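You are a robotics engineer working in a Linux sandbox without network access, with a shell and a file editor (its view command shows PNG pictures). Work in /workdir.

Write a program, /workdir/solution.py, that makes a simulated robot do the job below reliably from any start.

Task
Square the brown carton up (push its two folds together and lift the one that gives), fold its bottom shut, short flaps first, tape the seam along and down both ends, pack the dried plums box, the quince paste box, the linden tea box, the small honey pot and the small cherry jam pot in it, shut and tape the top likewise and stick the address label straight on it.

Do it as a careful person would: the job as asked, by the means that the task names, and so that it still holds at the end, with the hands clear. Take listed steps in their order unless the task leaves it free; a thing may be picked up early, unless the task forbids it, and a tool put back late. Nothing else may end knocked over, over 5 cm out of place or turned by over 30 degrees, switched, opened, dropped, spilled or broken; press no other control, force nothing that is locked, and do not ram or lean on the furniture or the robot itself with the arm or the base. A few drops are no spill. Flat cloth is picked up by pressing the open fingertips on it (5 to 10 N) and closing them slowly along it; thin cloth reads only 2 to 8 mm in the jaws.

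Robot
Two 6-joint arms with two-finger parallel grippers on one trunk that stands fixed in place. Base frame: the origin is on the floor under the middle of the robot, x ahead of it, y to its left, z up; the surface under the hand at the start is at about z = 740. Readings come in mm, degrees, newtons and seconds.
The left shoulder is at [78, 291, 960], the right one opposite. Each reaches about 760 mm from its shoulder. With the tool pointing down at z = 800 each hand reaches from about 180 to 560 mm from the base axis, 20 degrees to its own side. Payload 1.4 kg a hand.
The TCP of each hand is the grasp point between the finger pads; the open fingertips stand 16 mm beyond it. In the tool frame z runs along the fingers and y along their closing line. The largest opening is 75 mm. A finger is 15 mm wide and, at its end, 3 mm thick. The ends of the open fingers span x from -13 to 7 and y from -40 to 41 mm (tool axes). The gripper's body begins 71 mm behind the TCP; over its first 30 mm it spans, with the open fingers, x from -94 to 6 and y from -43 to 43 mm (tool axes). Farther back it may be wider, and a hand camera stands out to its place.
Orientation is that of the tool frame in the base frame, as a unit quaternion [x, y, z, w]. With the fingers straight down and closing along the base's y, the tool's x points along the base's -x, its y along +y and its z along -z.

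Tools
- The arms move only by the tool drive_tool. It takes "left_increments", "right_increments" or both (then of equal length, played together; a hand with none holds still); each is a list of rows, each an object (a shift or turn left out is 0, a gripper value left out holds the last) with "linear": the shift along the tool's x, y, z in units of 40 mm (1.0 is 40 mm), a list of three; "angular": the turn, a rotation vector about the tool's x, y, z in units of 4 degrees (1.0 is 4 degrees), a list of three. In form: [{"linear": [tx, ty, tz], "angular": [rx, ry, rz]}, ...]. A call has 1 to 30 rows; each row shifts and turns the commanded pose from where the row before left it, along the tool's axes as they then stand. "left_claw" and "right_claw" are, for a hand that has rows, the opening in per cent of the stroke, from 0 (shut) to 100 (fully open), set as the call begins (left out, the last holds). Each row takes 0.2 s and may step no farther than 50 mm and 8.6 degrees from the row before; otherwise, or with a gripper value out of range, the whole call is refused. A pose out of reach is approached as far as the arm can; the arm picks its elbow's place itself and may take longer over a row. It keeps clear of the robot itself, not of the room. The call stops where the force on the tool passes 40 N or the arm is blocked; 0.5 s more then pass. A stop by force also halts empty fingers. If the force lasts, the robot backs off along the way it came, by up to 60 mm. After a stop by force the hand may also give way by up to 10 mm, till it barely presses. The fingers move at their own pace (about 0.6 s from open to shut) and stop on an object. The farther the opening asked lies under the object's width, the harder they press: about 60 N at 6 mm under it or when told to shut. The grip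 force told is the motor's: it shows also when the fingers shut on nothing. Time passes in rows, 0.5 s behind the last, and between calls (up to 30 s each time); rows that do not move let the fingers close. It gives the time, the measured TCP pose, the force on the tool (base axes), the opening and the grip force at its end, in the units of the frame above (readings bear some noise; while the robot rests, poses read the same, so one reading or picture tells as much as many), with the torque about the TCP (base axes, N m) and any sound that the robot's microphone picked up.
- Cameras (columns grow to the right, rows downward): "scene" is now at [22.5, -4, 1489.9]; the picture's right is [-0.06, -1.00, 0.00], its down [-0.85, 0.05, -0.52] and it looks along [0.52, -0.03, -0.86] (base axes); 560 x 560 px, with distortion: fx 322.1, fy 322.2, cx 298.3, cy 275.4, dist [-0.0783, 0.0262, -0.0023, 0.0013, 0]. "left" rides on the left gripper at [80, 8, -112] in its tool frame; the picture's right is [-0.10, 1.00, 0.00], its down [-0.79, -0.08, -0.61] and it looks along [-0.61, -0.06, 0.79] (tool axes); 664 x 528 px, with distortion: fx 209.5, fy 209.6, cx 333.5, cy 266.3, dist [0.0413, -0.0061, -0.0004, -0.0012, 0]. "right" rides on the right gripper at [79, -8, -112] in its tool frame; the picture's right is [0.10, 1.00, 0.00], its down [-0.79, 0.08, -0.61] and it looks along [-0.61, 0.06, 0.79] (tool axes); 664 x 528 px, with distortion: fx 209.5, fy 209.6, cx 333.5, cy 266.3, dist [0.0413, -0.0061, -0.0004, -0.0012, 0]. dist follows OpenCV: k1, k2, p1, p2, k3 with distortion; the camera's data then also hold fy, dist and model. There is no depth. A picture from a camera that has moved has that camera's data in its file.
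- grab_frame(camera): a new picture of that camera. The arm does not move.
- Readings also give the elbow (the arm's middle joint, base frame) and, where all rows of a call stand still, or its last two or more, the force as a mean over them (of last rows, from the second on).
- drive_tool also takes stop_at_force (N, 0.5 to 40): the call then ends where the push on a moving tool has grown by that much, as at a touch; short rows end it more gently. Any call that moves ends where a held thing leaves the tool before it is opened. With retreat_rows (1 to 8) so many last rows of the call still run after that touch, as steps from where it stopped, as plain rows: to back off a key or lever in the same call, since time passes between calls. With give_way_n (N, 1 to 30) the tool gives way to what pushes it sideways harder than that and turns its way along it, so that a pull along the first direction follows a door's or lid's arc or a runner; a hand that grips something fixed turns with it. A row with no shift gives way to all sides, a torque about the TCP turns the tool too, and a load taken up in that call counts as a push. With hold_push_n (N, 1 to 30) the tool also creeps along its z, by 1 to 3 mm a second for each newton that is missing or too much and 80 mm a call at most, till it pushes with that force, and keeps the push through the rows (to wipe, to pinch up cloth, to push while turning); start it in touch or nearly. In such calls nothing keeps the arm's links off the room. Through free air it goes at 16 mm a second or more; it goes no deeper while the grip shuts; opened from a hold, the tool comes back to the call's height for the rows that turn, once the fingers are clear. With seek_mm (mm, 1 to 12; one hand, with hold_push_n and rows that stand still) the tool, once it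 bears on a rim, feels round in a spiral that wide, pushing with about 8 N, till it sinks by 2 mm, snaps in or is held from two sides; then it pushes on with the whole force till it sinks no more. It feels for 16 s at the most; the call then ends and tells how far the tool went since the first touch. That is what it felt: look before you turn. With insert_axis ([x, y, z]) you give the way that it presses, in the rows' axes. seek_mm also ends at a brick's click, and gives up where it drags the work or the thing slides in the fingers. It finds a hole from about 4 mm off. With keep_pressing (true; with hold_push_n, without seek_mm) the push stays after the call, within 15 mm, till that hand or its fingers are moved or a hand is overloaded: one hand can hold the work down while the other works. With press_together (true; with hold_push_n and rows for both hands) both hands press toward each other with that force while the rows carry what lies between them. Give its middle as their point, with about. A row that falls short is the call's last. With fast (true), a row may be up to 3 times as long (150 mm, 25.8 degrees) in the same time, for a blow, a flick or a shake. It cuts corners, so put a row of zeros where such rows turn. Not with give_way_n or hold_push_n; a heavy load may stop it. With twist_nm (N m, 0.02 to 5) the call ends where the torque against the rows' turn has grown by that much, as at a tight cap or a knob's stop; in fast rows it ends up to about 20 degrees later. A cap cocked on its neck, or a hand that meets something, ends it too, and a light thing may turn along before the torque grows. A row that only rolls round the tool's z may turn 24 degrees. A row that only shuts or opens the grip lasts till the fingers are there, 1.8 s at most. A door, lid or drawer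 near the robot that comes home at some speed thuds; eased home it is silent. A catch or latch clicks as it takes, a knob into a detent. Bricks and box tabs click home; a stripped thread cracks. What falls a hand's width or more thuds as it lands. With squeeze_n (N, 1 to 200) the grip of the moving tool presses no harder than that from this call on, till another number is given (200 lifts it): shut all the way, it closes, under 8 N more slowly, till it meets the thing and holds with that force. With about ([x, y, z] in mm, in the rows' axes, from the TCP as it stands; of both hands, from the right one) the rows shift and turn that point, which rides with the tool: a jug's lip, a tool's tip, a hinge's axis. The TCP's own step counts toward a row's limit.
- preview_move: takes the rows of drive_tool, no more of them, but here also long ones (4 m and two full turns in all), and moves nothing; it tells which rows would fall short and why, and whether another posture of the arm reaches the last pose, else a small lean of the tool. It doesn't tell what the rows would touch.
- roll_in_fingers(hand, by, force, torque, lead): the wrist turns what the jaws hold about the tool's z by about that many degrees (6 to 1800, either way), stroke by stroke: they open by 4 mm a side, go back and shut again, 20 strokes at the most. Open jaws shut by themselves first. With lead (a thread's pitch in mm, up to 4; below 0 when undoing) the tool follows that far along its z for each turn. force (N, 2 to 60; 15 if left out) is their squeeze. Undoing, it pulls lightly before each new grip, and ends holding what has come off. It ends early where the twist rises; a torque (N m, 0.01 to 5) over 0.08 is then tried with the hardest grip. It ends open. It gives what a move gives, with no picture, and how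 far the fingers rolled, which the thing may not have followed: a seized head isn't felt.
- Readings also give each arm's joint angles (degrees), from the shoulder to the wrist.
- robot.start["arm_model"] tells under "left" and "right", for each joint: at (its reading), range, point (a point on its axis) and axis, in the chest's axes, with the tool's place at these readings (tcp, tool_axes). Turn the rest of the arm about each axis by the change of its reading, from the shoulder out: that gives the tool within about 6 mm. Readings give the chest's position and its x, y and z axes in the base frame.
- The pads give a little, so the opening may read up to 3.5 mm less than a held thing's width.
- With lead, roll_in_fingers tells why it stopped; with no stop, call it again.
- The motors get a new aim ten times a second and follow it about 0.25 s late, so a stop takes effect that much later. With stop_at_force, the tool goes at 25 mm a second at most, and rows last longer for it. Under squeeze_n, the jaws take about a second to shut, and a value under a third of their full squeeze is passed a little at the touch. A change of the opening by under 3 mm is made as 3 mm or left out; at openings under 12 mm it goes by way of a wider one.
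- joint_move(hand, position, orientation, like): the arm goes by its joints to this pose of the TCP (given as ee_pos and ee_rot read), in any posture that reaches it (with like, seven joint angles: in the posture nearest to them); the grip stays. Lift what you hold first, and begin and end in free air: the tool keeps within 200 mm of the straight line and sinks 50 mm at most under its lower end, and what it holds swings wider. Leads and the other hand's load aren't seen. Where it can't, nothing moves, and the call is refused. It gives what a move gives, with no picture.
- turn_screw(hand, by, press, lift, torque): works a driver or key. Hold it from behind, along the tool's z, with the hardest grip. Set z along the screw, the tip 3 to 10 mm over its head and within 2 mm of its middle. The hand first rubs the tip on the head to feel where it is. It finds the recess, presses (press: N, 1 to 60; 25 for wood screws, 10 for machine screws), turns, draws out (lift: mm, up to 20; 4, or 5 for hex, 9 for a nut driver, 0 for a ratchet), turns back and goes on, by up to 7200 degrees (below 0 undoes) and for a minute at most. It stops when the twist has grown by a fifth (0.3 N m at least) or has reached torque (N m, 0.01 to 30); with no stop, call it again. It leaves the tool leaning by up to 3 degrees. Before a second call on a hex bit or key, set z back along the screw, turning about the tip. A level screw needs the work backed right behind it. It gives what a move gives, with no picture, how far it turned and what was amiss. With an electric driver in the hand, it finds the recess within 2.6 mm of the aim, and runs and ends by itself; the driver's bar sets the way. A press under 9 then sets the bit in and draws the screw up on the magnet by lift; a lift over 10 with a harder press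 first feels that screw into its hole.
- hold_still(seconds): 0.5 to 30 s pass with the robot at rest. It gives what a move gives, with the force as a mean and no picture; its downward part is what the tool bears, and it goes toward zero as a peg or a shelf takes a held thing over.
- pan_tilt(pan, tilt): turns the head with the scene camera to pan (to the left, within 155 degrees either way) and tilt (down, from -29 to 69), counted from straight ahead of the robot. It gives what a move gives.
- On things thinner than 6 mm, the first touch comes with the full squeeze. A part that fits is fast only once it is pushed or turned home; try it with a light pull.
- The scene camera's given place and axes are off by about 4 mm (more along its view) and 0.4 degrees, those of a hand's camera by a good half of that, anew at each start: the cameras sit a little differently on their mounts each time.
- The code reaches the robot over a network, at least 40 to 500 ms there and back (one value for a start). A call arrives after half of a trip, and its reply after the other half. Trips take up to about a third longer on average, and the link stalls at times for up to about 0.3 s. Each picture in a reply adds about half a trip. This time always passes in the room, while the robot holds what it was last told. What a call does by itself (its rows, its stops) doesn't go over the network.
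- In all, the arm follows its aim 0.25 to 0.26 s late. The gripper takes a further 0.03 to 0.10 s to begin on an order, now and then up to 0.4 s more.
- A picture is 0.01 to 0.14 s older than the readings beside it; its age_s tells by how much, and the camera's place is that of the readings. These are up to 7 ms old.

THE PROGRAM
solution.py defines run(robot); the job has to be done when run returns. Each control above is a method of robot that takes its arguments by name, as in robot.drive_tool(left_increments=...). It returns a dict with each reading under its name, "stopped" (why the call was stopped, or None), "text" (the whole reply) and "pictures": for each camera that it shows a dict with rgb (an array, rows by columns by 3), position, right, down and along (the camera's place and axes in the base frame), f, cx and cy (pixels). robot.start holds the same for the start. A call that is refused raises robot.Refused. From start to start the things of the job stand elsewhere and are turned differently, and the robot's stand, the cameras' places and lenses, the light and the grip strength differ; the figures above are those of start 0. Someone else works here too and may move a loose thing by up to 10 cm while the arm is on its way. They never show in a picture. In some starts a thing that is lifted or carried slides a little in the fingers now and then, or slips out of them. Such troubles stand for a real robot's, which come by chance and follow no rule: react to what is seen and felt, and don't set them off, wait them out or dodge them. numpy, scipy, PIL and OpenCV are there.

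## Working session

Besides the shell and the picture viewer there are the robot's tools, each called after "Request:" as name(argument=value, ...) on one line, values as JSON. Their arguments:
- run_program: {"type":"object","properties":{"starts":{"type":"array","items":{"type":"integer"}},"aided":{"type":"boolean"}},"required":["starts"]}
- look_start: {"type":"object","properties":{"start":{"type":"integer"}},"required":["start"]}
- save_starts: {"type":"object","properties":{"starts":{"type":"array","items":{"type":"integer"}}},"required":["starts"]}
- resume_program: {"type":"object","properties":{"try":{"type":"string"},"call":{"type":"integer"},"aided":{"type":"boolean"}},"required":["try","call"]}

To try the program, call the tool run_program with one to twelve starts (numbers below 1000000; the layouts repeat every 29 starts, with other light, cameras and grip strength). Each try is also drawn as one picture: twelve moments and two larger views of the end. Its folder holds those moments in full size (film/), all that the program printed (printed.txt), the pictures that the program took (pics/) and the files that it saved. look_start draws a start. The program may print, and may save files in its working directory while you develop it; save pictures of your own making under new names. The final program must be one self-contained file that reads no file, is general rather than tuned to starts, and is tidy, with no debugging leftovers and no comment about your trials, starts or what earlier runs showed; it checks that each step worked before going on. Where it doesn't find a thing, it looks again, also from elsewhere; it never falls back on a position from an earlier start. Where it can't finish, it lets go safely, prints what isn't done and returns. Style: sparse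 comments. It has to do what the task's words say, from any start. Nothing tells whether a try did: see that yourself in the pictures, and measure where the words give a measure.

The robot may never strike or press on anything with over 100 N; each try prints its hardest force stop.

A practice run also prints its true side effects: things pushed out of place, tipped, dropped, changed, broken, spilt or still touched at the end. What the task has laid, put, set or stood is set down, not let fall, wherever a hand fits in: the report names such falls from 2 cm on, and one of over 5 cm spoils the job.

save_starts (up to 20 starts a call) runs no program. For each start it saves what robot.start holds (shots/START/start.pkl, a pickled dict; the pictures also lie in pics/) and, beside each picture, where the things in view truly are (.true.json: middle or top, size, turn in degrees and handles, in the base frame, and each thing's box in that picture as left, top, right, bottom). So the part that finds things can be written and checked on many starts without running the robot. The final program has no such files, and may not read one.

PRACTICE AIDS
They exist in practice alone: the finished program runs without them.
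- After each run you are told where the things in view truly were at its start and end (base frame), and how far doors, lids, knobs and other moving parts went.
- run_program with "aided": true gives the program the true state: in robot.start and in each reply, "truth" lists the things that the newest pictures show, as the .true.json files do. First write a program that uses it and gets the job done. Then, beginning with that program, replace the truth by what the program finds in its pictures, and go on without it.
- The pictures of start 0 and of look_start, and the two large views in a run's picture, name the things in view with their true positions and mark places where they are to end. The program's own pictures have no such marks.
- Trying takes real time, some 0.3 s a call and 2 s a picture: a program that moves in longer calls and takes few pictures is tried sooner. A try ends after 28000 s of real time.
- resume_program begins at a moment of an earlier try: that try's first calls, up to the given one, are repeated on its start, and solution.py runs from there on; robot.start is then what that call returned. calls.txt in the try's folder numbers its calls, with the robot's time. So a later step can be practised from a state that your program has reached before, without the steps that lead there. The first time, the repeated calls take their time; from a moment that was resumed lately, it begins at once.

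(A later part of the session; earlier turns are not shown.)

Request:
run_program(starts=[290,312,320,343,345,361,380,381,383,386,391,400], aided=true)

```text
start 290: the program ran to its end; ended at 2223 s after 1183 calls; force stops 0; side effects: none; picture: runs/111_start290/film.png
truly, at the start (base frame, mm): brown carton middle [440.0, 25.0, 742.0], turned -90.0 degrees; dried plums box middle [410.0, 225.0, 758.0], turned -85.0 degrees; brown carton inside top [395.0, 25.0, 818.0], turned -90.0 degrees; quince paste box middle [409.0, 451.0, 754.0], turned -122.0 degrees; linden tea box middle [520.0, 415.0, 760.0], turned 4.0 degrees; small honey pot middle [363.0, -496.0, 761.0], turned 132.0 degrees; small cherry jam pot middle [503.0, -535.0, 761.0], turned -78.0 degrees; address label middle [550.0, 240.0, 815.0], turned -90.0 degrees; red tape gun middle [455.0, -341.0, 769.0], turned 2.0 degrees; brown carton right bottom flap middle [355.0, -160.0, 744.0], turned to -0.0 degrees (shut 90.0, open 0.0); brown carton back bottom flap middle [351.0, -125.0, 751.0], turned to 0.0 degrees (shut 90.0, open 0.0); brown carton right wall middle [440.0, -160.0, 744.0], turned to 2.0 degrees (shut 90.0, open 0.0); label feeder middle [576.0, 240.0, 777.0], turned -90.0 degrees; brown carton back wall middle [440.0, -125.0, 751.0], turned to 178.0 degrees (shut 90.0, open 0.0)
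truly, at the end (base frame, mm): address label middle [490.0, -56.0, 845.0], turned -149.0 degrees
truly, parts that move: brown carton right bottom flap turns from 90 (shut) to 0 (open) degrees: -0 at the start, -0 to 139.5 on the way, 89.8 at the end; brown carton back bottom flap turns from 90 (shut) to 0 (open) degrees: 0 at the start, -17.3 to 90.3 on the way, 90 at the end; brown carton right wall turns from 90 (shut) to 0 (open) degrees: 2 at the start, 2 to 135 on the way, 89.5 at the end; brown carton back wall turns from 90 (shut) to 0 (open) degrees: 178 at the start, 45 to 178 on the way, 90.4 at the end; brown carton left wall turns from 90 (shut) to 0 (open) degrees: 2 at the start, 2 to 135 on the way, 89.5 at the end; brown carton left bottom flap turns from 90 (shut) to 0 (open) degrees: 0 at the start, -0.2 to 144.3 on the way, 89.7 at the end; brown carton left top flap turns from 90 (shut) to 0 (open) degrees: 0 at the start, -0.4 to 128.6 on the way, 89.9 at the end; brown carton front top flap turns from 90 (shut) to 0 (open) degrees: 0 at the start, -0.8 to 90.3 on the way, 90.2 at the end
ALL DONE; troubles 0; sim 2222 s, real 5392 s

start 312: the program ran to its end; ended at 2226 s after 1226 calls; force stops 0; side effects: none; picture: runs/111_start312/film.png
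truly, at the start (base frame, mm): brown carton middle [424.0, 102.0, 742.0], turned -79.0 degrees; dried plums box middle [616.0, 484.0, 758.0], turned 60.0 degrees; brown carton inside top [380.0, 94.0, 818.0], turned -79.0 degrees; quince paste box middle [346.0, 516.0, 754.0], turned -166.0 degrees; linden tea box middle [338.0, 283.0, 760.0], turned 22.0 degrees; small honey pot middle [594.0, -412.0, 761.0], turned -9.0 degrees; small cherry jam pot middle [484.0, -415.0, 761.0], turned -17.0 degrees; address label middle [499.0, 321.0, 815.0], turned -79.0 degrees; brown carton back bottom flap middle [365.0, -62.0, 751.0], turned to 0.0 degrees (shut 90.0, open 0.0); brown carton front bottom flap middle [337.0, 85.0, 742.0], turned to 0.0 degrees (shut 90.0, open 0.0); brown carton left bottom flap middle [334.0, 121.0, 748.0], turned to 0.0 degrees (shut 90.0, open 0.0); brown carton back wall middle [452.0, -45.0, 751.0], turned to 178.0 degrees (shut 90.0, open 0.0); brown carton left wall middle [417.0, 137.0, 748.0], turned to 2.0 degrees (shut 90.0, open 0.0); red tape gun middle [430.0, -245.0, 769.0], turned 0.0 degrees; brown carton back top flap middle [540.0, -28.0, 751.0], turned to 0.0 degrees (shut 90.0, open 0.0); brown carton front top flap middle [511.0, 119.0, 742.0], turned to 0.0 degrees (shut 90.0, open 0.0)
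truly, at the end (base frame, mm): address label middle [490.0, -1.0, 845.0], turned -150.0 degrees
truly, parts that move: brown carton back bottom flap turns from 90 (shut) to 0 (open) degrees: 0 at the start, -15.8 to 90.3 on the way, 90 at the end; brown carton front bottom flap turns from 90 (shut) to 0 (open) degrees: 0 at the start, -1 to 90.3 on the way, 90 at the end; brown carton left bottom flap turns from 90 (shut) to 0 (open) degrees: 0 at the start, 0 to 144.2 on the way, 89.7 at the end; brown carton back wall turns from 90 (shut) to 0 (open) degrees: 178 at the start, 45.2 to 178 on the way, 90.2 at the end; brown carton left wall turns from 90 (shut) to 0 (open) degrees: 2 at the start, 2 to 134.8 on the way, 89.8 at the end; brown carton back top flap turns from 90 (shut) to 0 (open) degrees: 0 at the start, 0 to 90.3 on the way, 90.1 at the end; brown carton front top flap turns from 90 (shut) to 0 (open) degrees: 0 at the start, -0.4 to 90.3 on the way, 90.2 at the end; brown carton left top flap turns from 90 (shut) to 0 (open) degrees: 0 at the start, -0.5 to 141.1 on the way, 89.9 at the end
486 s: starting over to square the carton up (the fold does not give).
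ALL DONE; troubles 1; sim 2225 s, real 5384 s

start 320: the program ran to its end; ended at 2513 s after 1548 calls; force stops 0; side effects: none; picture: runs/111_start320/film.png
truly, at the start (base frame, mm): brown carton middle [524.0, 113.0, 742.0], turned -123.0 degrees; dried plums box middle [486.0, 342.0, 758.0], turned 99.0 degrees; brown carton inside top [486.0, 137.0, 818.0], turned -123.0 degrees; quince paste box middle [699.0, 216.0, 754.0], turned -153.0 degrees; linden tea box middle [537.0, 465.0, 760.0], turned 151.0 degrees; small honey pot middle [392.0, -477.0, 761.0], turned -121.0 degrees; small cherry jam pot middle [723.0, -375.0, 761.0], turned 95.0 degrees; address label middle [611.0, 343.0, 815.0], turned -90.0 degrees; red tape gun middle [512.0, -224.0, 769.0], turned -5.0 degrees; brown carton right top flap middle [494.0, -89.0, 744.0], turned to -0.0 degrees (shut 90.0, open 0.0); brown carton right wall middle [423.0, -43.0, 744.0], turned to 2.0 degrees (shut 90.0, open 0.0)
truly, at the end (base frame, mm): address label middle [476.0, 21.0, 845.0], turned -138.0 degrees
truly, parts that move: brown carton right top flap turns from 90 (shut) to 0 (open) degrees: -0 at the start, -0.1 to 107.9 on the way, 89.9 at the end; brown carton right wall turns from 90 (shut) to 0 (open) degrees: 2 at the start, 2 to 135 on the way, 89.4 at the end; brown carton left wall turns from 90 (shut) to 0 (open) degrees: 2 at the start, 2 to 135 on the way, 89.4 at the end; brown carton left bottom flap turns from 90 (shut) to 0 (open) degrees: 0 at the start, 0 to 144.3 on the way, 89.7 at the end; brown carton front bottom flap turns from 90 (shut) to 0 (open) degrees: 0 at the start, -3.6 to 90.3 on the way, 90 at the end; brown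 carton left top flap turns from 90 (shut) to 0 (open) degrees: 0 at the start, 0 to 129.2 on the way, 89.9 at the end; brown carton front top flap turns from 90 (shut) to 0 (open) degrees: 0 at the start, -1.8 to 90.3 on the way, 90.2 at the end; brown carton back wall turns from 90 (shut) to 0 (open) degrees: 178 at the start, 45 to 178 on the way, 90.6 at the end
1124 s: starting over to tape the bottom (the roller has left the carton).
2436 s: starting over to put the tape gun back (stopped in row 5 (right hand): the held thing left the tool; the commanded pose is now the measured one).
2460 s: starting over to put the tape gun back (the tape gun is not where it was).
ALL DONE; troubles 3; sim 2513 s, real 6242 s

start 343: the program ran to its end; ended at 2138 s after 1211 calls; force stops 0; side effects: none; picture: runs/111_start343/film.png
truly, at the start (base frame, mm): brown carton middle [478.0, 111.0, 742.0], turned -106.0 degrees; dried plums box middle [403.0, 308.0, 758.0], turned 21.0 degrees; brown carton inside top [435.0, 124.0, 818.0], turned -106.0 degrees; quince paste box middle [406.0, 393.0, 754.0], turned 169.0 degrees; linden tea box middle [544.0, 433.0, 760.0], turned -66.0 degrees; small honey pot middle [565.0, -479.0, 761.0], turned 1.0 degrees; small cherry jam pot middle [581.0, -386.0, 761.0], turned 5.0 degrees; address label middle [661.0, 363.0, 815.0], turned -105.0 degrees; red tape gun middle [533.0, -229.0, 769.0], turned 8.0 degrees; brown carton right wall middle [426.0, -67.0, 744.0], turned to 2.0 degrees (shut 90.0, open 0.0); brown carton right bottom flap middle [345.0, -43.0, 744.0], turned to -0.0 degrees (shut 90.0, open 0.0); brown carton right top flap middle [508.0, -90.0, 744.0], turned to -0.0 degrees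 (shut 90.0, open 0.0)
truly, at the end (base frame, mm): address label middle [472.0, -13.0, 845.0], turned -155.0 degrees
truly, parts that move: brown carton right wall turns from 90 (shut) to 0 (open) degrees: 2 at the start, 2 to 135 on the way, 89.6 at the end; brown carton right bottom flap turns from 90 (shut) to 0 (open) degrees: -0 at the start, -0 to 139.9 on the way, 89.8 at the end; brown carton right top flap turns from 90 (shut) to 0 (open) degrees: -0 at the start, -1.5 to 108 on the way, 89.9 at the end; brown carton left wall turns from 90 (shut) to 0 (open) degrees: 2 at the start, 2 to 135 on the way, 89.6 at the end; brown carton left bottom flap turns from 90 (shut) to 0 (open) degrees: 0 at the start, 0 to 144.3 on the way, 89.7 at the end; brown carton left top flap turns from 90 (shut) to 0 (open) degrees: 0 at the start, -1.4 to 143 on the way, 89.9 at the end; brown carton front bottom flap turns from 90 (shut) to 0 (open) degrees: 0 at the start, -1.9 to 90.3 on the way, 90 at the end; brown carton front top flap turns from 90 (shut) to 0 (open) degrees: 0 at the start, -2.4 to 90.3 on the way, 90.2 at the end
ALL DONE; troubles 0; sim 2138 s, real 5123 s

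start 345: the program ran to its end; ended at 2179 s after 1172 calls; force stops 0; side effects: none; picture: runs/111_start345/film.png
truly, at the start (base frame, mm): dried plums box middle [327.0, 310.0, 758.0], turned -40.0 degrees; brown carton inside top [439.0, 103.0, 818.0], turned -118.0 degrees; quince paste box middle [367.0, 570.0, 754.0], turned 109.0 degrees; linden tea box middle [441.0, 300.0, 760.0], turned 151.0 degrees; small honey pot middle [633.0, -50.0, 761.0], turned 64.0 degrees; small cherry jam pot middle [458.0, -464.0, 761.0], turned 44.0 degrees; address label middle [584.0, 372.0, 815.0], turned -72.0 degrees; brown carton left bottom flap middle [420.0, 153.0, 748.0], turned to 0.0 degrees (shut 90.0, open 0.0); brown carton front bottom flap middle [400.0, 124.0, 742.0], turned to 0.0 degrees (shut 90.0, open 0.0); red tape gun middle [500.0, -253.0, 769.0], turned -16.0 degrees; brown carton left wall middle [495.0, 113.0, 748.0], turned to 2.0 degrees (shut 90.0, open 0.0); brown carton back bottom flap middle [329.0, -8.0, 751.0], turned to 0.0 degrees (shut 90.0, open 0.0); brown carton right top flap middle [466.0, -121.0, 744.0], turned to -0.0 degrees (shut 90.0, open 0.0); brown carton right bottom flap middle [316.0, -41.0, 744.0], turned to -0.0 degrees (shut 90.0, open 0.0); brown carton right wall middle [391.0, -81.0, 744.0], turned to 2.0 degrees (shut 90.0, open 0.0); label feeder middle [608.0, 380.0, 777.0], turned -72.0 degrees
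truly, at the end (base frame, mm): brown carton middle [502.0, 23.0, 792.0], turned -53.0 degrees; address label middle [472.0, -5.0, 845.0], turned -143.0 degrees
truly, parts that move: brown carton left bottom flap turns from 90 (shut) to 0 (open) degrees: 0 at the start, 0 to 139.5 on the way, 89.7 at the end; brown carton front bottom flap turns from 90 (shut) to 0 (open) degrees: 0 at the start, -4.2 to 90.3 on the way, 90 at the end; brown carton left wall turns from 90 (shut) to 0 (open) degrees: 2 at the start, 2 to 135 on the way, 89.6 at the end; brown carton back bottom flap turns from 90 (shut) to 0 (open) degrees: 0 at the start, -15.9 to 90.3 on the way, 90 at the end; brown carton right top flap turns from 90 (shut) to 0 (open) degrees: -0 at the start, -0 to 107.9 on the way, 89.9 at the end; brown carton right bottom flap turns from 90 (shut) to 0 (open) degrees: -0 at the start, -0 to 137.4 on the way, 89.8 at the end; brown carton right wall turns from 90 (shut) to 0 (open) degrees: 2 at the start, 2 to 135 on the way, 89.6 at the end; brown carton back top flap turns from 90 (shut) to 0 (open) degrees: 0 at the start, 0 to 90.3 on the way, 90.1 at the end
ALL DONE; troubles 0; sim 2178 s, real 5367 s

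start 361: the program ran to its end; ended at 2611 s after 1395 calls; force stops 0; side effects: none; picture: runs/111_start361/film.png
truly, at the start (base frame, mm): brown carton middle [315.0, 115.0, 742.0], turned -6.0 degrees; dried plums box middle [590.0, 415.0, 758.0], turned 67.0 degrees; brown carton inside top [310.0, 71.0, 818.0], turned -6.0 degrees; quince paste box middle [294.0, 310.0, 754.0], turned -41.0 degrees; linden tea box middle [307.0, 414.0, 760.0], turned 170.0 degrees; small honey pot middle [464.0, -412.0, 761.0], turned -76.0 degrees; small cherry jam pot middle [349.0, -470.0, 761.0], turned -148.0 degrees; address label middle [427.0, 347.0, 815.0], turned -117.0 degrees; red tape gun middle [354.0, -221.0, 769.0], turned 6.0 degrees; label feeder middle [450.0, 336.0, 777.0], turned -117.0 degrees; brown carton left top flap middle [289.0, 203.0, 748.0], turned to 0.0 degrees (shut 90.0, open 0.0); brown carton front top flap middle [324.0, 203.0, 742.0], turned to 0.0 degrees (shut 90.0, open 0.0)
truly, at the end (base frame, mm): brown carton middle [514.0, 41.0, 792.0], turned -79.0 degrees; address label middle [471.0, 27.0, 845.0], turned -169.0 degrees
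truly, parts that move: brown carton left top flap turns from 90 (shut) to 0 (open) degrees: 0 at the start, -1.4 to 138.8 on the way, 89.8 at the end; brown carton front top flap turns from 90 (shut) to 0 (open) degrees: 0 at the start, -2.6 to 90.3 on the way, 90.1 at the end; brown carton left wall turns from 90 (shut) to 0 (open) degrees: 2 at the start, 2 to 132.4 on the way, 89.4 at the end; brown carton back top flap turns from 90 (shut) to 0 (open) degrees: 0 at the start, -0.2 to 90.3 on the way, 89.9 at the end; brown carton left bottom flap turns from 90 (shut) to 0 (open) degrees: 0 at the start, 0 to 140.9 on the way, 89.7 at the end; brown carton back wall turns from 90 (shut) to 0 (open) degrees: 178 at the start, 47.6 to 178 on the way, 90.6 at the end; brown carton front bottom flap turns from 90 (shut) to 0 (open) degrees: 0 at the start, -4.4 to 90.3 on the way, 90 at the end; brown carton back bottom flap turns from 90 (shut) to 0 (open) degrees: 0 at the start, -16.8 to 90.3 on the way, 90 at the end
1370 s: starting over to pack the honey pot (stopped in row 5 (right hand): the held thing left the tool; the commanded pose is now the measured one).
2095 s: starting over to tape the top (an arm fell short of its path).
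ALL DONE; troubles 2; sim 2610 s, real 6425 s

start 380: the program ran to its end; ended at 2184 s after 1272 calls; force stops 0; side effects: none; picture: runs/111_start380/film.png
truly, at the start (base frame, mm): dried plums box middle [316.0, 279.0, 758.0], turned 106.0 degrees; brown carton inside top [399.0, 70.0, 818.0], turned -112.0 degrees; quince paste box middle [619.0, 394.0, 754.0], turned -72.0 degrees; linden tea box middle [401.0, 542.0, 760.0], turned 60.0 degrees; small honey pot middle [635.0, -436.0, 761.0], turned -166.0 degrees; small cherry jam pot middle [338.0, -526.0, 761.0], turned 69.0 degrees; address label middle [464.0, 301.0, 815.0], turned -65.0 degrees; brown carton back bottom flap middle [302.0, -53.0, 751.0], turned to 0.0 degrees (shut 90.0, open 0.0); brown carton back wall middle [384.0, -86.0, 751.0], turned to 178.0 degrees (shut 90.0, open 0.0); brown carton front bottom flap middle [358.0, 87.0, 742.0], turned to 0.0 degrees (shut 90.0, open 0.0); brown carton back top flap middle [467.0, -119.0, 751.0], turned to 0.0 degrees (shut 90.0, open 0.0); brown carton left bottom flap middle [374.0, 118.0, 748.0], turned to 0.0 degrees (shut 90.0, open 0.0); label feeder middle [488.0, 312.0, 777.0], turned -65.0 degrees; brown carton left wall middle [453.0, 86.0, 748.0], turned to 2.0 degrees (shut 90.0, open 0.0); brown carton front top flap middle [523.0, 21.0, 742.0], turned to 0.0 degrees (shut 90.0, open 0.0); brown carton left top flap middle [532.0, 55.0, 748.0], turned to 0.0 degrees (shut 90.0, open 0.0)
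truly, at the end (base frame, mm): address label middle [485.0, -54.0, 845.0], turned -149.0 degrees
truly, parts that move: brown carton back bottom flap turns from 90 (shut) to 0 (open) degrees: 0 at the start, -17.3 to 90.3 on the way, 90 at the end; brown carton back wall turns from 90 (shut) to 0 (open) degrees: 178 at the start, 45 to 178 on the way, 90.3 at the end; brown carton front bottom flap turns from 90 (shut) to 0 (open) degrees: 0 at the start, -0.2 to 90.3 on the way, 90.1 at the end; brown carton back top flap turns from 90 (shut) to 0 (open) degrees: 0 at the start, 0 to 90.3 on the way, 90.1 at the end; brown carton left bottom flap turns from 90 (shut) to 0 (open) degrees: 0 at the start, 0 to 139.7 on the way, 89.7 at the end; brown carton left wall turns from 90 (shut) to 0 (open) degrees: 2 at the start, 2 to 135 on the way, 89.7 at the end; brown carton front top flap turns from 90 (shut) to 0 (open) degrees: 0 at the start, -1.8 to 90.3 on the way, 90.2 at the end; brown carton left top flap turns from 90 (shut) to 0 (open) degrees: 0 at the start, 0 to 140.9 on the way, 89.9 at the end
1432 s: starting over to pack the quince paste box (stopped in row 5 (left hand): the held thing left the tool; the commanded pose is now the measured one).
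ALL DONE; troubles 1; sim 2184 s, real 5346 s

start 381: the program ran to its end; ended at 2584 s after 1357 calls; force stops 0; side effects: none; picture: runs/111_start381/film.png
truly, at the start (base frame, mm): brown carton middle [359.0, 86.0, 742.0], turned -60.0 degrees; dried plums box middle [342.0, 301.0, 758.0], turned -89.0 degrees; brown carton inside top [320.0, 64.0, 818.0], turned -60.0 degrees; quince paste box middle [320.0, 521.0, 754.0], turned 31.0 degrees; linden tea box middle [479.0, 465.0, 760.0], turned -162.0 degrees; small honey pot middle [450.0, -499.0, 761.0], turned -13.0 degrees; small cherry jam pot middle [556.0, -445.0, 761.0], turned 42.0 degrees; address label middle [428.0, 308.0, 815.0], turned -87.0 degrees; label feeder middle [454.0, 310.0, 777.0], turned -87.0 degrees; brown carton front bottom flap middle [282.0, 42.0, 742.0], turned to 0.0 degrees (shut 90.0, open 0.0); brown carton left bottom flap middle [268.0, 74.0, 748.0], turned to 0.0 degrees (shut 90.0, open 0.0); brown carton back bottom flap middle [356.0, -88.0, 751.0], turned to 0.0 degrees (shut 90.0, open 0.0); brown carton left top flap middle [415.0, 159.0, 748.0], turned to 0.0 degrees (shut 90.0, open 0.0); brown carton left wall middle [341.0, 117.0, 748.0], turned to 2.0 degrees (shut 90.0, open 0.0); brown carton back wall middle [433.0, -44.0, 751.0], turned to 178.0 degrees (shut 90.0, open 0.0); brown carton front top flap middle [436.0, 130.0, 742.0], turned to 0.0 degrees (shut 90.0, open 0.0)
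truly, at the end (base frame, mm): address label middle [440.0, -62.0, 845.0], turned -149.0 degrees
truly, parts that move: brown carton front bottom flap turns from 90 (shut) to 0 (open) degrees: 0 at the start, -0.1 to 90.3 on the way, 90.2 at the end; brown carton left bottom flap turns from 90 (shut) to 0 (open) degrees: 0 at the start, 0 to 141.5 on the way, 89.7 at the end; brown carton back bottom flap turns from 90 (shut) to 0 (open) degrees: 0 at the start, -13.2 to 90.3 on the way, 90 at the end; brown carton left top flap turns from 90 (shut) to 0 (open) degrees: 0 at the start, 0 to 137.1 on the way, 89.9 at the end; brown carton left wall turns from 90 (shut) to 0 (open) degrees: 2 at the start, 2 to 135 on the way, 89.7 at the end; brown carton back wall turns from 90 (shut) to 0 (open) degrees: 178 at the start, 45 to 178 on the way, 90.3 at the end; brown carton front top flap turns from 90 (shut) to 0 (open) degrees: 0 at the start, 0 to 90.3 on the way, 90.1 at the end; brown carton back top flap turns from 90 (shut) to 0 (open) degrees: 0 at the start, -0.4 to 90.3 on the way, 90.2 at the end
518 s: starting over to move the tape gun out of the way (the tape gun is not where it was).
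684 s: starting over to square the carton up (the fold does not give).
ALL DONE; troubles 2; sim 2584 s, real 6265 s

start 383: the program ran to its end; ended at 3246 s after 1631 calls; force stops 0; side effects: none; picture: runs/111_start383/film.png
truly, at the start (base frame, mm): brown carton middle [463.0, 11.0, 742.0], turned -97.0 degrees; dried plums box middle [415.0, 216.0, 758.0], turned 133.0 degrees; brown carton inside top [419.0, 16.0, 818.0], turned -97.0 degrees; quince paste box middle [590.0, 430.0, 754.0], turned 40.0 degrees; linden tea box middle [691.0, 184.0, 760.0], turned 124.0 degrees; small honey pot middle [400.0, -522.0, 761.0], turned 72.0 degrees; small cherry jam pot middle [490.0, -545.0, 761.0], turned 7.0 degrees; address label middle [524.0, 295.0, 815.0], turned -102.0 degrees; brown carton left bottom flap middle [383.0, 56.0, 748.0], turned to 0.0 degrees (shut 90.0, open 0.0); brown carton front bottom flap middle [375.0, 22.0, 742.0], turned to 0.0 degrees (shut 90.0, open 0.0); brown carton left wall middle [468.0, 46.0, 748.0], turned to 2.0 degrees (shut 90.0, open 0.0); label feeder middle [550.0, 290.0, 777.0], turned -102.0 degrees; brown carton left top flap middle [552.0, 35.0, 748.0], turned to 0.0 degrees (shut 90.0, open 0.0); brown carton front top flap middle [551.0, -1.0, 742.0], turned to 0.0 degrees (shut 90.0, open 0.0); red tape gun middle [520.0, -357.0, 769.0], turned 13.0 degrees; brown carton back bottom flap middle [356.0, -127.0, 751.0], turned to 0.0 degrees (shut 90.0, open 0.0)
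truly, at the end (base frame, mm): address label middle [489.0, -53.0, 845.0], turned -147.0 degrees; red tape gun middle [532.0, -356.0, 769.0], turned 14.0 degrees; brown carton right wall middle [518.0, -163.0, 792.0], turned to 89.4 degrees (shut 90.0, open 0.0); brown carton right top flap middle [498.0, -131.0, 839.0], turned to 89.9 degrees (shut 90.0, open 0.0); brown carton back wall middle [394.0, -109.0, 792.0], turned to 90.6 degrees (shut 90.0, open 0.0); brown carton back top flap middle [427.0, -89.0, 843.0], turned to 90.1 degrees (shut 90.0, open 0.0); brown carton back bottom flap middle [427.0, -89.0, 742.0], turned to 90.0 degrees (shut 90.0, open 0.0); brown carton front top flap middle [492.0, -47.0, 843.0], turned to 90.2 degrees (shut 90.0, open 0.0); brown carton left top flap middle [421.0, -5.0, 839.0], turned to 89.9 degrees (shut 90.0, open 0.0); brown carton left wall middle [400.0, 27.0, 792.0], turned to 89.4 degrees (shut 90.0, open 0.0)
truly, parts that move: brown carton left bottom flap turns from 90 (shut) to 0 (open) degrees: 0 at the start, 0 to 144.9 on the way, 89.7 at the end; brown carton front bottom flap turns from 90 (shut) to 0 (open) degrees: 0 at the start, 0 to 90.3 on the way, 90.1 at the end; brown carton left wall turns from 90 (shut) to 0 (open) degrees: 2 at the start, 2 to 135 on the way, 89.4 at the end; brown carton left top flap turns from 90 (shut) to 0 (open) degrees: 0 at the start, 0 to 139.1 on the way, 89.9 at the end; brown carton front top flap turns from 90 (shut) to 0 (open) degrees: 0 at the start, -1.6 to 90.3 on the way, 90.2 at the end; brown carton back bottom flap turns from 90 (shut) to 0 (open) degrees: 0 at the start, -16.7 to 90.3 on the way, 90 at the end; brown carton back wall turns from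 90 (shut) to 0 (open) degrees: 178 at the start, 45 to 178 on the way, 90.6 at the end; brown carton right bottom flap turns from 90 (shut) to 0 (open) degrees: -0 at the start, -0 to 139.7 on the way, 89.7 at the end
1428 s: starting over to tape the bottom (the roller has left the carton).
1594 s: starting over to tape the bottom (the roller has left the carton).
GAVE UP at put the tape gun back; troubles 2; sim 3246 s, real 7393 s

start 386: the program ran to its end; ended at 2273 s after 1206 calls; force stops 0; side effects: none; picture: runs/111_start386/film.png
truly, at the start (base frame, mm): brown carton middle [434.0, 42.0, 742.0], turned -89.0 degrees; dried plums box middle [336.0, 253.0, 758.0], turned -143.0 degrees; brown carton inside top [389.0, 41.0, 818.0], turned -89.0 degrees; quince paste box middle [405.0, 446.0, 754.0], turned 116.0 degrees; linden tea box middle [638.0, 394.0, 760.0], turned -62.0 degrees; small honey pot middle [524.0, -448.0, 761.0], turned -157.0 degrees; small cherry jam pot middle [409.0, -434.0, 761.0], turned 140.0 degrees; address label middle [537.0, 247.0, 815.0], turned -76.0 degrees; red tape gun middle [482.0, -301.0, 769.0], turned 4.0 degrees; brown carton right bottom flap middle [353.0, -145.0, 744.0], turned to -0.0 degrees (shut 90.0, open 0.0); brown carton back bottom flap middle [348.0, -110.0, 751.0], turned to 0.0 degrees (shut 90.0, open 0.0); brown carton right wall middle [438.0, -143.0, 744.0], turned to 2.0 degrees (shut 90.0, open 0.0); brown carton back wall middle [437.0, -108.0, 751.0], turned to 178.0 degrees (shut 90.0, open 0.0)
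truly, at the end (base frame, mm): address label middle [503.0, -40.0, 845.0], turned -145.0 degrees
truly, parts that move: brown carton right bottom flap turns from 90 (shut) to 0 (open) degrees: -0 at the start, -0 to 139.6 on the way, 89.8 at the end; brown carton back bottom flap turns from 90 (shut) to 0 (open) degrees: 0 at the start, -17.4 to 90.3 on the way, 90 at the end; brown carton right wall turns from 90 (shut) to 0 (open) degrees: 2 at the start, 2 to 135 on the way, 89.7 at the end; brown carton back wall turns from 90 (shut) to 0 (open) degrees: 178 at the start, 45 to 178 on the way, 90.3 at the end; brown carton left bottom flap turns from 90 (shut) to 0 (open) degrees: 0 at the start, 0 to 144.9 on the way, 89.7 at the end; brown carton left wall turns from 90 (shut) to 0 (open) degrees: 2 at the start, 2 to 135 on the way, 89.7 at the end; brown carton front bottom flap turns from 90 (shut) to 0 (open) degrees: 0 at the start, -0.1 to 90.3 on the way, 90.2 at the end; brown carton left top flap turns from 90 (shut) to 0 (open) degrees: 0 at the start, 0 to 131.5 on the way, 89.9 at the end
1187 s: starting over to pack the dried plums box (the dried plums box is not where it was).
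ALL DONE; troubles 1; sim 2272 s, real 5515 s

start 391: the program ran to its end; ended at 2278 s after 1394 calls; force stops 0; side effects: none; picture: runs/111_start391/film.png
truly, at the start (base frame, mm): brown carton middle [466.0, 81.0, 742.0], turned -87.0 degrees; dried plums box middle [504.0, 276.0, 758.0], turned 36.0 degrees; brown carton inside top [422.0, 78.0, 818.0], turned -87.0 degrees; quince paste box middle [524.0, 457.0, 754.0], turned 22.0 degrees; linden tea box middle [657.0, 101.0, 760.0], turned -60.0 degrees; small honey pot middle [433.0, -446.0, 761.0], turned 65.0 degrees; small cherry jam pot middle [647.0, -485.0, 761.0], turned 167.0 degrees; address label middle [611.0, 290.0, 815.0], turned -86.0 degrees; brown carton left bottom flap middle [380.0, 112.0, 748.0], turned to 0.0 degrees (shut 90.0, open 0.0); brown carton left wall middle [464.0, 116.0, 748.0], turned to 2.0 degrees (shut 90.0, open 0.0); brown carton front bottom flap middle [377.0, 76.0, 742.0], turned to 0.0 degrees (shut 90.0, open 0.0); brown carton back bottom flap middle [384.0, -73.0, 751.0], turned to 0.0 degrees (shut 90.0, open 0.0); brown carton left top flap middle [549.0, 120.0, 748.0], turned to 0.0 degrees (shut 90.0, open 0.0); brown carton front top flap middle [555.0, 85.0, 742.0], turned to 0.0 degrees (shut 90.0, open 0.0); brown carton back wall middle [473.0, -69.0, 751.0], turned to 178.0 degrees (shut 90.0, open 0.0); label feeder middle [637.0, 292.0, 777.0], turned -86.0 degrees
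truly, at the end (base frame, mm): address label middle [475.0, -12.0, 845.0], turned -153.0 degrees
truly, parts that move: brown carton left bottom flap turns from 90 (shut) to 0 (open) degrees: 0 at the start, 0 to 137 on the way, 89.7 at the end; brown carton left wall turns from 90 (shut) to 0 (open) degrees: 2 at the start, 2 to 135 on the way, 89.7 at the end; brown carton front bottom flap turns from 90 (shut) to 0 (open) degrees: 0 at the start, -3.4 to 90.3 on the way, 90 at the end; brown carton back bottom flap turns from 90 (shut) to 0 (open) degrees: 0 at the start, -13 to 90.3 on the way, 90 at the end; brown carton left top flap turns from 90 (shut) to 0 (open) degrees: 0 at the start, -1.8 to 139.9 on the way, 89.9 at the end; brown carton front top flap turns from 90 (shut) to 0 (open) degrees: 0 at the start, -1.5 to 90.3 on the way, 90.2 at the end; brown carton back wall turns from 90 (shut) to 0 (open) degrees: 178 at the start, 45 to 178 on the way, 90.3 at the end; brown carton back top flap turns from 90 (shut) to 0 (open) degrees: 0 at the start, -23.6 to 90.3 on the way, 90.1 at the end
321 s: starting over to move the tape gun out of the way (stopped in row 5 (right hand): the held thing left the tool; the commanded pose is now the measured one).
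474 s: starting over to square the carton up (the fold does not give).
539 s: starting over to square the carton up (the fold does not give).
ALL DONE; troubles 3; sim 2278 s, real 5551 s

start 400: the program ran to its end; ended at 1877 s after 1137 calls; force stops 1, the hardest at 40 N; side effects: none; picture: runs/111_start400/film.png
truly, at the start (base frame, mm): brown carton middle [460.0, 13.0, 742.0], turned -84.0 degrees; dried plums box middle [345.0, 222.0, 758.0], turned -66.0 degrees; brown carton inside top [416.0, 8.0, 818.0], turned -84.0 degrees; quince paste box middle [352.0, 384.0, 754.0], turned -79.0 degrees; linden tea box middle [681.0, 377.0, 760.0], turned -51.0 degrees; small honey pot middle [398.0, -563.0, 761.0], turned -77.0 degrees; small cherry jam pot middle [637.0, -111.0, 761.0], turned -27.0 degrees; address label middle [546.0, 217.0, 815.0], turned -76.0 degrees; red tape gun middle [438.0, -329.0, 769.0], turned 1.0 degrees; brown carton right bottom flap middle [395.0, -180.0, 744.0], turned to -0.0 degrees (shut 90.0, open 0.0); brown carton back bottom flap middle [387.0, -145.0, 751.0], turned to 0.0 degrees (shut 90.0, open 0.0); brown carton back wall middle [476.0, -136.0, 751.0], turned to 178.0 degrees (shut 90.0, open 0.0); label feeder middle [571.0, 223.0, 777.0], turned -76.0 degrees
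truly, at the end (base frame, mm): dried plums box middle [609.0, -185.0, 765.0], turned 137.0 degrees; address label middle [546.0, 217.0, 815.0], turned -76.0 degrees
truly, parts that move: brown carton right bottom flap turns from 90 (shut) to 0 (open) degrees: -0 at the start, -0 to 141.8 on the way, 89.8 at the end; brown carton back bottom flap turns from 90 (shut) to 0 (open) degrees: 0 at the start, -15.6 to 90.3 on the way, 90.2 at the end; brown carton back wall turns from 90 (shut) to 0 (open) degrees: 178 at the start, 45 to 178 on the way, 90.4 at the end; brown carton left wall turns from 90 (shut) to 0 (open) degrees: 2 at the start, 2 to 135 on the way, 89.6 at the end; brown carton left bottom flap turns from 90 (shut) to 0 (open) degrees: 0 at the start, 0 to 141.6 on the way, 89.7 at the end; brown carton front bottom flap turns from 90 (shut) to 0 (open) degrees: 0 at the start, -14.8 to 90.3 on the way, 90.1 at the end; brown carton left top flap turns from 90 (shut) to 0 (open) degrees: 0 at the start, -1 to 138.5 on the way, 87.1 at the end; brown carton front top flap turns from 90 (shut) to 0 (open) degrees: 0 at the start, -6.8 to 90.3 on the way, 49.8 at the end
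426 s: starting over to square the carton up (stopped in row 6 (left hand): the force on the tool passed its limit at 40 N (the readings are from after the stop); the commanded pose is now the measured one).
1789 s: starting over to tape the top (stopped in row 8 (right hand): the held thing left the tool; the commanded pose is now the measured one).
1857 s: starting over to tape the top (there is no room to take the tape gun).
1861 s: starting over to tape the top (there is no room to take the tape gun).
1865 s: starting over to tape the top (there is no room to take the tape gun).
1868 s: starting over to tape the top (there is no room to take the tape gun).
1872 s: starting over to tape the top (there is no room to take the tape gun).
1876 s: starting over to tape the top (there is no room to take the tape gun).
GAVE UP at tape the top; troubles 8; sim 1876 s, real 4498 s
```

```bash
cd /workdir; grep -n "TROUBLE\|MARK 2[7-9]\|gun\|  put\|TEXT" runs/111_start400/log.txt | tail -50 | cut -c1-210; ls runs/111_start400/pics | tail -30 | grep png | tr '\n' ' '
```

```text
2:   91   124   see tape gun [ 372.1 -347.     0.8] err None
10:   92   127 MARK 1 find a place for the tape gun
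15:  106   147   put dried plums box [440. 350.  90.]
27:  136   190   put cherry jam pot [ 470. -440.    0.]
36:  167   234   put linden tea box [470. 455. 150.]
49:  189   260 MARK 12 move the tape gun out of the way
50:  190   260   see tape gun [ 372.2 -347.     0.8] err None
51:  198   270   confirm tape gun moved [-4.2 -0.4 -0.7] err [-4.9 -1.2 -0.9]
53:  206   281   put tape gun [ 455. -640.   30.]
55:  219   301 MARK 12 move the tape gun out of the way
56:  223   306   see tape gun [ 459.4 -641.4   30.4] err None
68:   TEXT 294 stopped in row 6 (left hand): the force on the tool passed its limit at 40 N (the readings are from after the stop); the commanded pose is now the mea
70:  294   426 TROUBLE Trouble('stopped in row 6 (left hand): the force on the tool passed its limit at 40 N (the readings are from after the stop); the commanded pose is now the measured one') resume:76<drive:
130:  529   881   see tape gun [ 459.5 -641.3   30.5] err None
131:  536   892   confirm tape gun moved [ 1.  -0.4 -0.6] err [-1.  -1.1 -0.2]
133:  548   907   gun in hand [ 1.9  0.1  0.5 -0.1 -2.4 -0. ] roller [0.5 0.1 9.1]
135:  563   934   gun in hand [ 1.8 -0.2  0.8 -0.5 -2.4 -0. ] roller [ 0.4 -0.   9.5]
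157:  631  1025   put tape gun [ 455. -640.   30.]
158:   TEXT 633 heard: snap
242:  969  1625 MARK 27 fold the other long flap of the top
251: 1011  1697 MARK 27 fold the other long flap of the top
254: 1017  1707 MARK 28 tape the top
258: 1029  1733 MARK 28 tape the top
262: 1033  1743   see tape gun [ 456.4 -642.4   30.9] err None
263: 1043  1756   confirm tape gun moved [ 1.3 -0.2 -0.6] err [-1.6 -0.3 -0.7]
265: 1053  1768   gun in hand [-1.8 -0.2  0.5 -0.2 -0.4 -0.1] roller [-2.1 -0.5  2.3]
267:   TEXT 1065 stopped in row 8 (right hand): the held thing left the tool; the commanded pose is now the measured one
269: 1065  1789 TROUBLE Trouble('stopped in row 8 (right hand): the held thing left the tool; the commanded pose is now the measured one') resume:76<drive:67<travel:127<come:139<lay_tape:157<tape_up:219<attempt
273: 1080  1809 MARK 28 tape the top
281: 1104  1857   see tape gun [ 494.  -678.7   33.2] err None
282: 1104  1857 TROUBLE NoRoom('there is no room to take the tape gun') enough:54<choose_grasp:99<tape_up:215<attempt:255
284: 1109  1861 MARK 28 tape the top
288: 1110  1861   see tape gun [ 494.  -678.9   33.2] err None
289: 1110  1861 TROUBLE NoRoom('there is no room to take the tape gun') enough:54<choose_grasp:99<tape_up:215<attempt:255
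291: 1115  1865 MARK 28 tape the top
295: 1116  1865   see tape gun [ 494.1 -678.7   33.2] err None
296: 1116  1865 TROUBLE NoRoom('there is no room to take the tape gun') enough:54<choose_grasp:99<tape_up:215<attempt:255
298: 1121  1868 MARK 28 tape the top
302: 1122  1868   see tape gun [ 494.  -678.9   33.2] err None
303: 1122  1868 TROUBLE NoRoom('there is no room to take the tape gun') enough:54<choose_grasp:99<tape_up:215<attempt:255
305: 1127  1872 MARK 28 tape the top
309: 1128  1872   see tape gun [ 494.  -678.8   33.2] err None
310: 1128  1872 TROUBLE NoRoom('there is no room to take the tape gun') enough:54<choose_grasp:99<tape_up:215<attempt:255
312: 1133  1876 MARK 28 tape the top
316: 1134  1876   see tape gun [ 494.1 -678.8   33.2] err None
317: 1134  1876 TROUBLE NoRoom('there is no room to take the tape gun') enough:54<choose_grasp:99<tape_up:215<attempt:255
805_left.png 827_scene.png 829_scene.png 836_right.png 858_scene.png 860_scene.png 868_right.png 890_scene.png 892_scene.png 900_left.png 925_scene.png 927_scene.png 954_scene.png 956_scene.png 977_scene.png 
```

View /workdir/runs/111_start400/film.png

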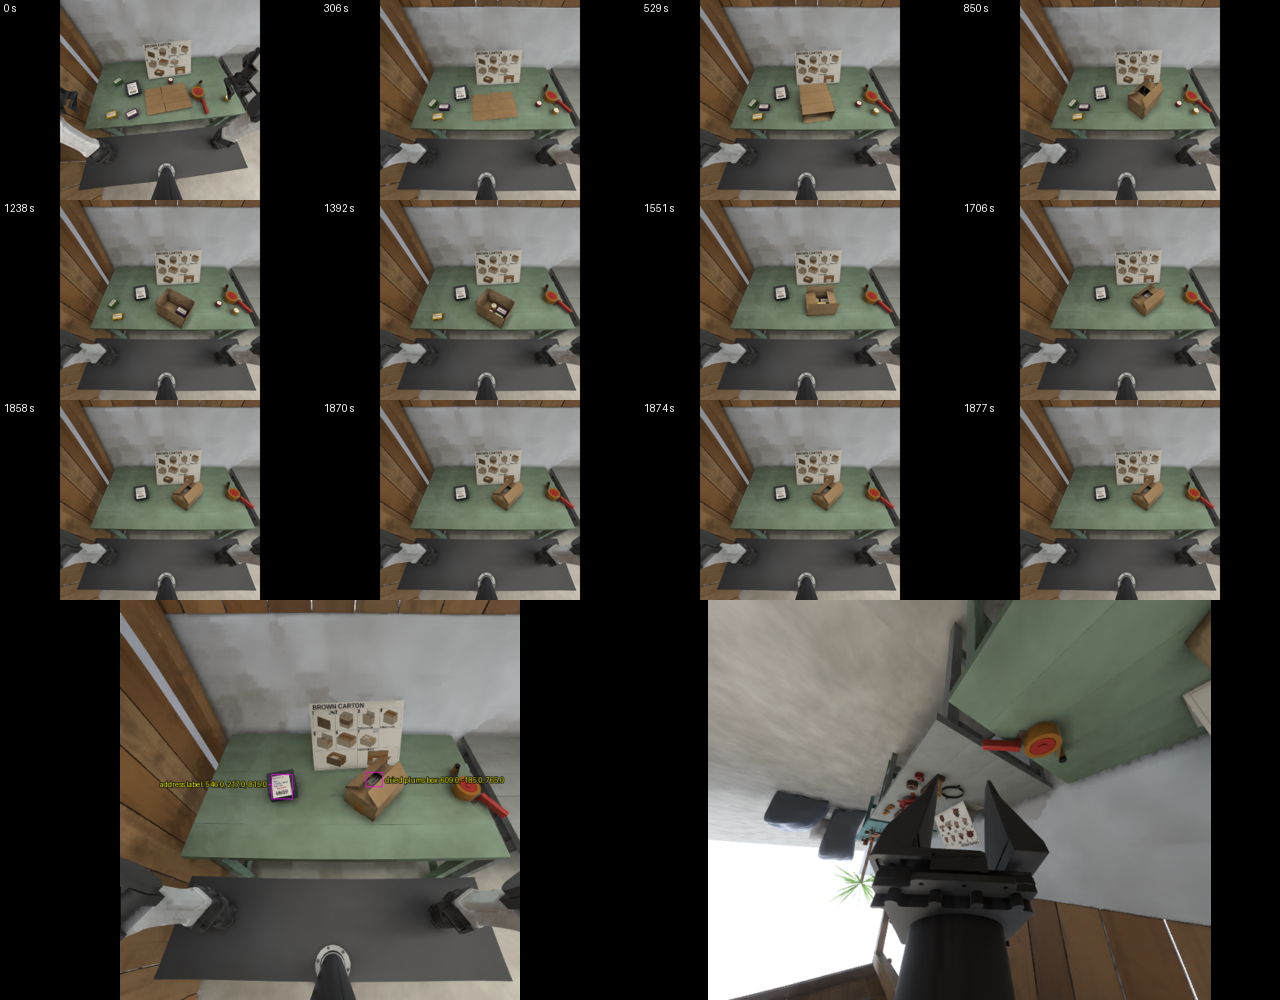

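```bash
cd /workdir && ls && cat dev/build.py && wc -l src/*.py && cat solution.py | head -30
```

```text
dev
old
pics
runs
shots
solution.py
src
start0
"""src/*.py -> one file (default solution.py)"""
import sys,glob,re
parts=[re.sub(r'\Afrom [a-z]_\w+ import \*\n+','',open(f).read()).rstrip() for f in sorted(glob.glob('/workdir/src/[a-z]_*.py'))]
open(sys.argv[1] if len(sys.argv)>1 else '/workdir/solution.py','w').write('\n\n\n'.join(parts)+'\n')
   380 src/a_core.py
   213 src/b_motion.py
    58 src/c_carton.py
   225 src/d_view.py
   340 src/e_eyes.py
   151 src/f_plan.py
   281 src/g_hands.py
   295 src/h_folding.py
   270 src/i_taping.py
   299 src/j_job.py
  2512 total
import sys; sys.path[:0]=['/workdir/src','/workdir/dev']
from harness import *
def run(robot): main(robot,most=7,seconds=3200)
```

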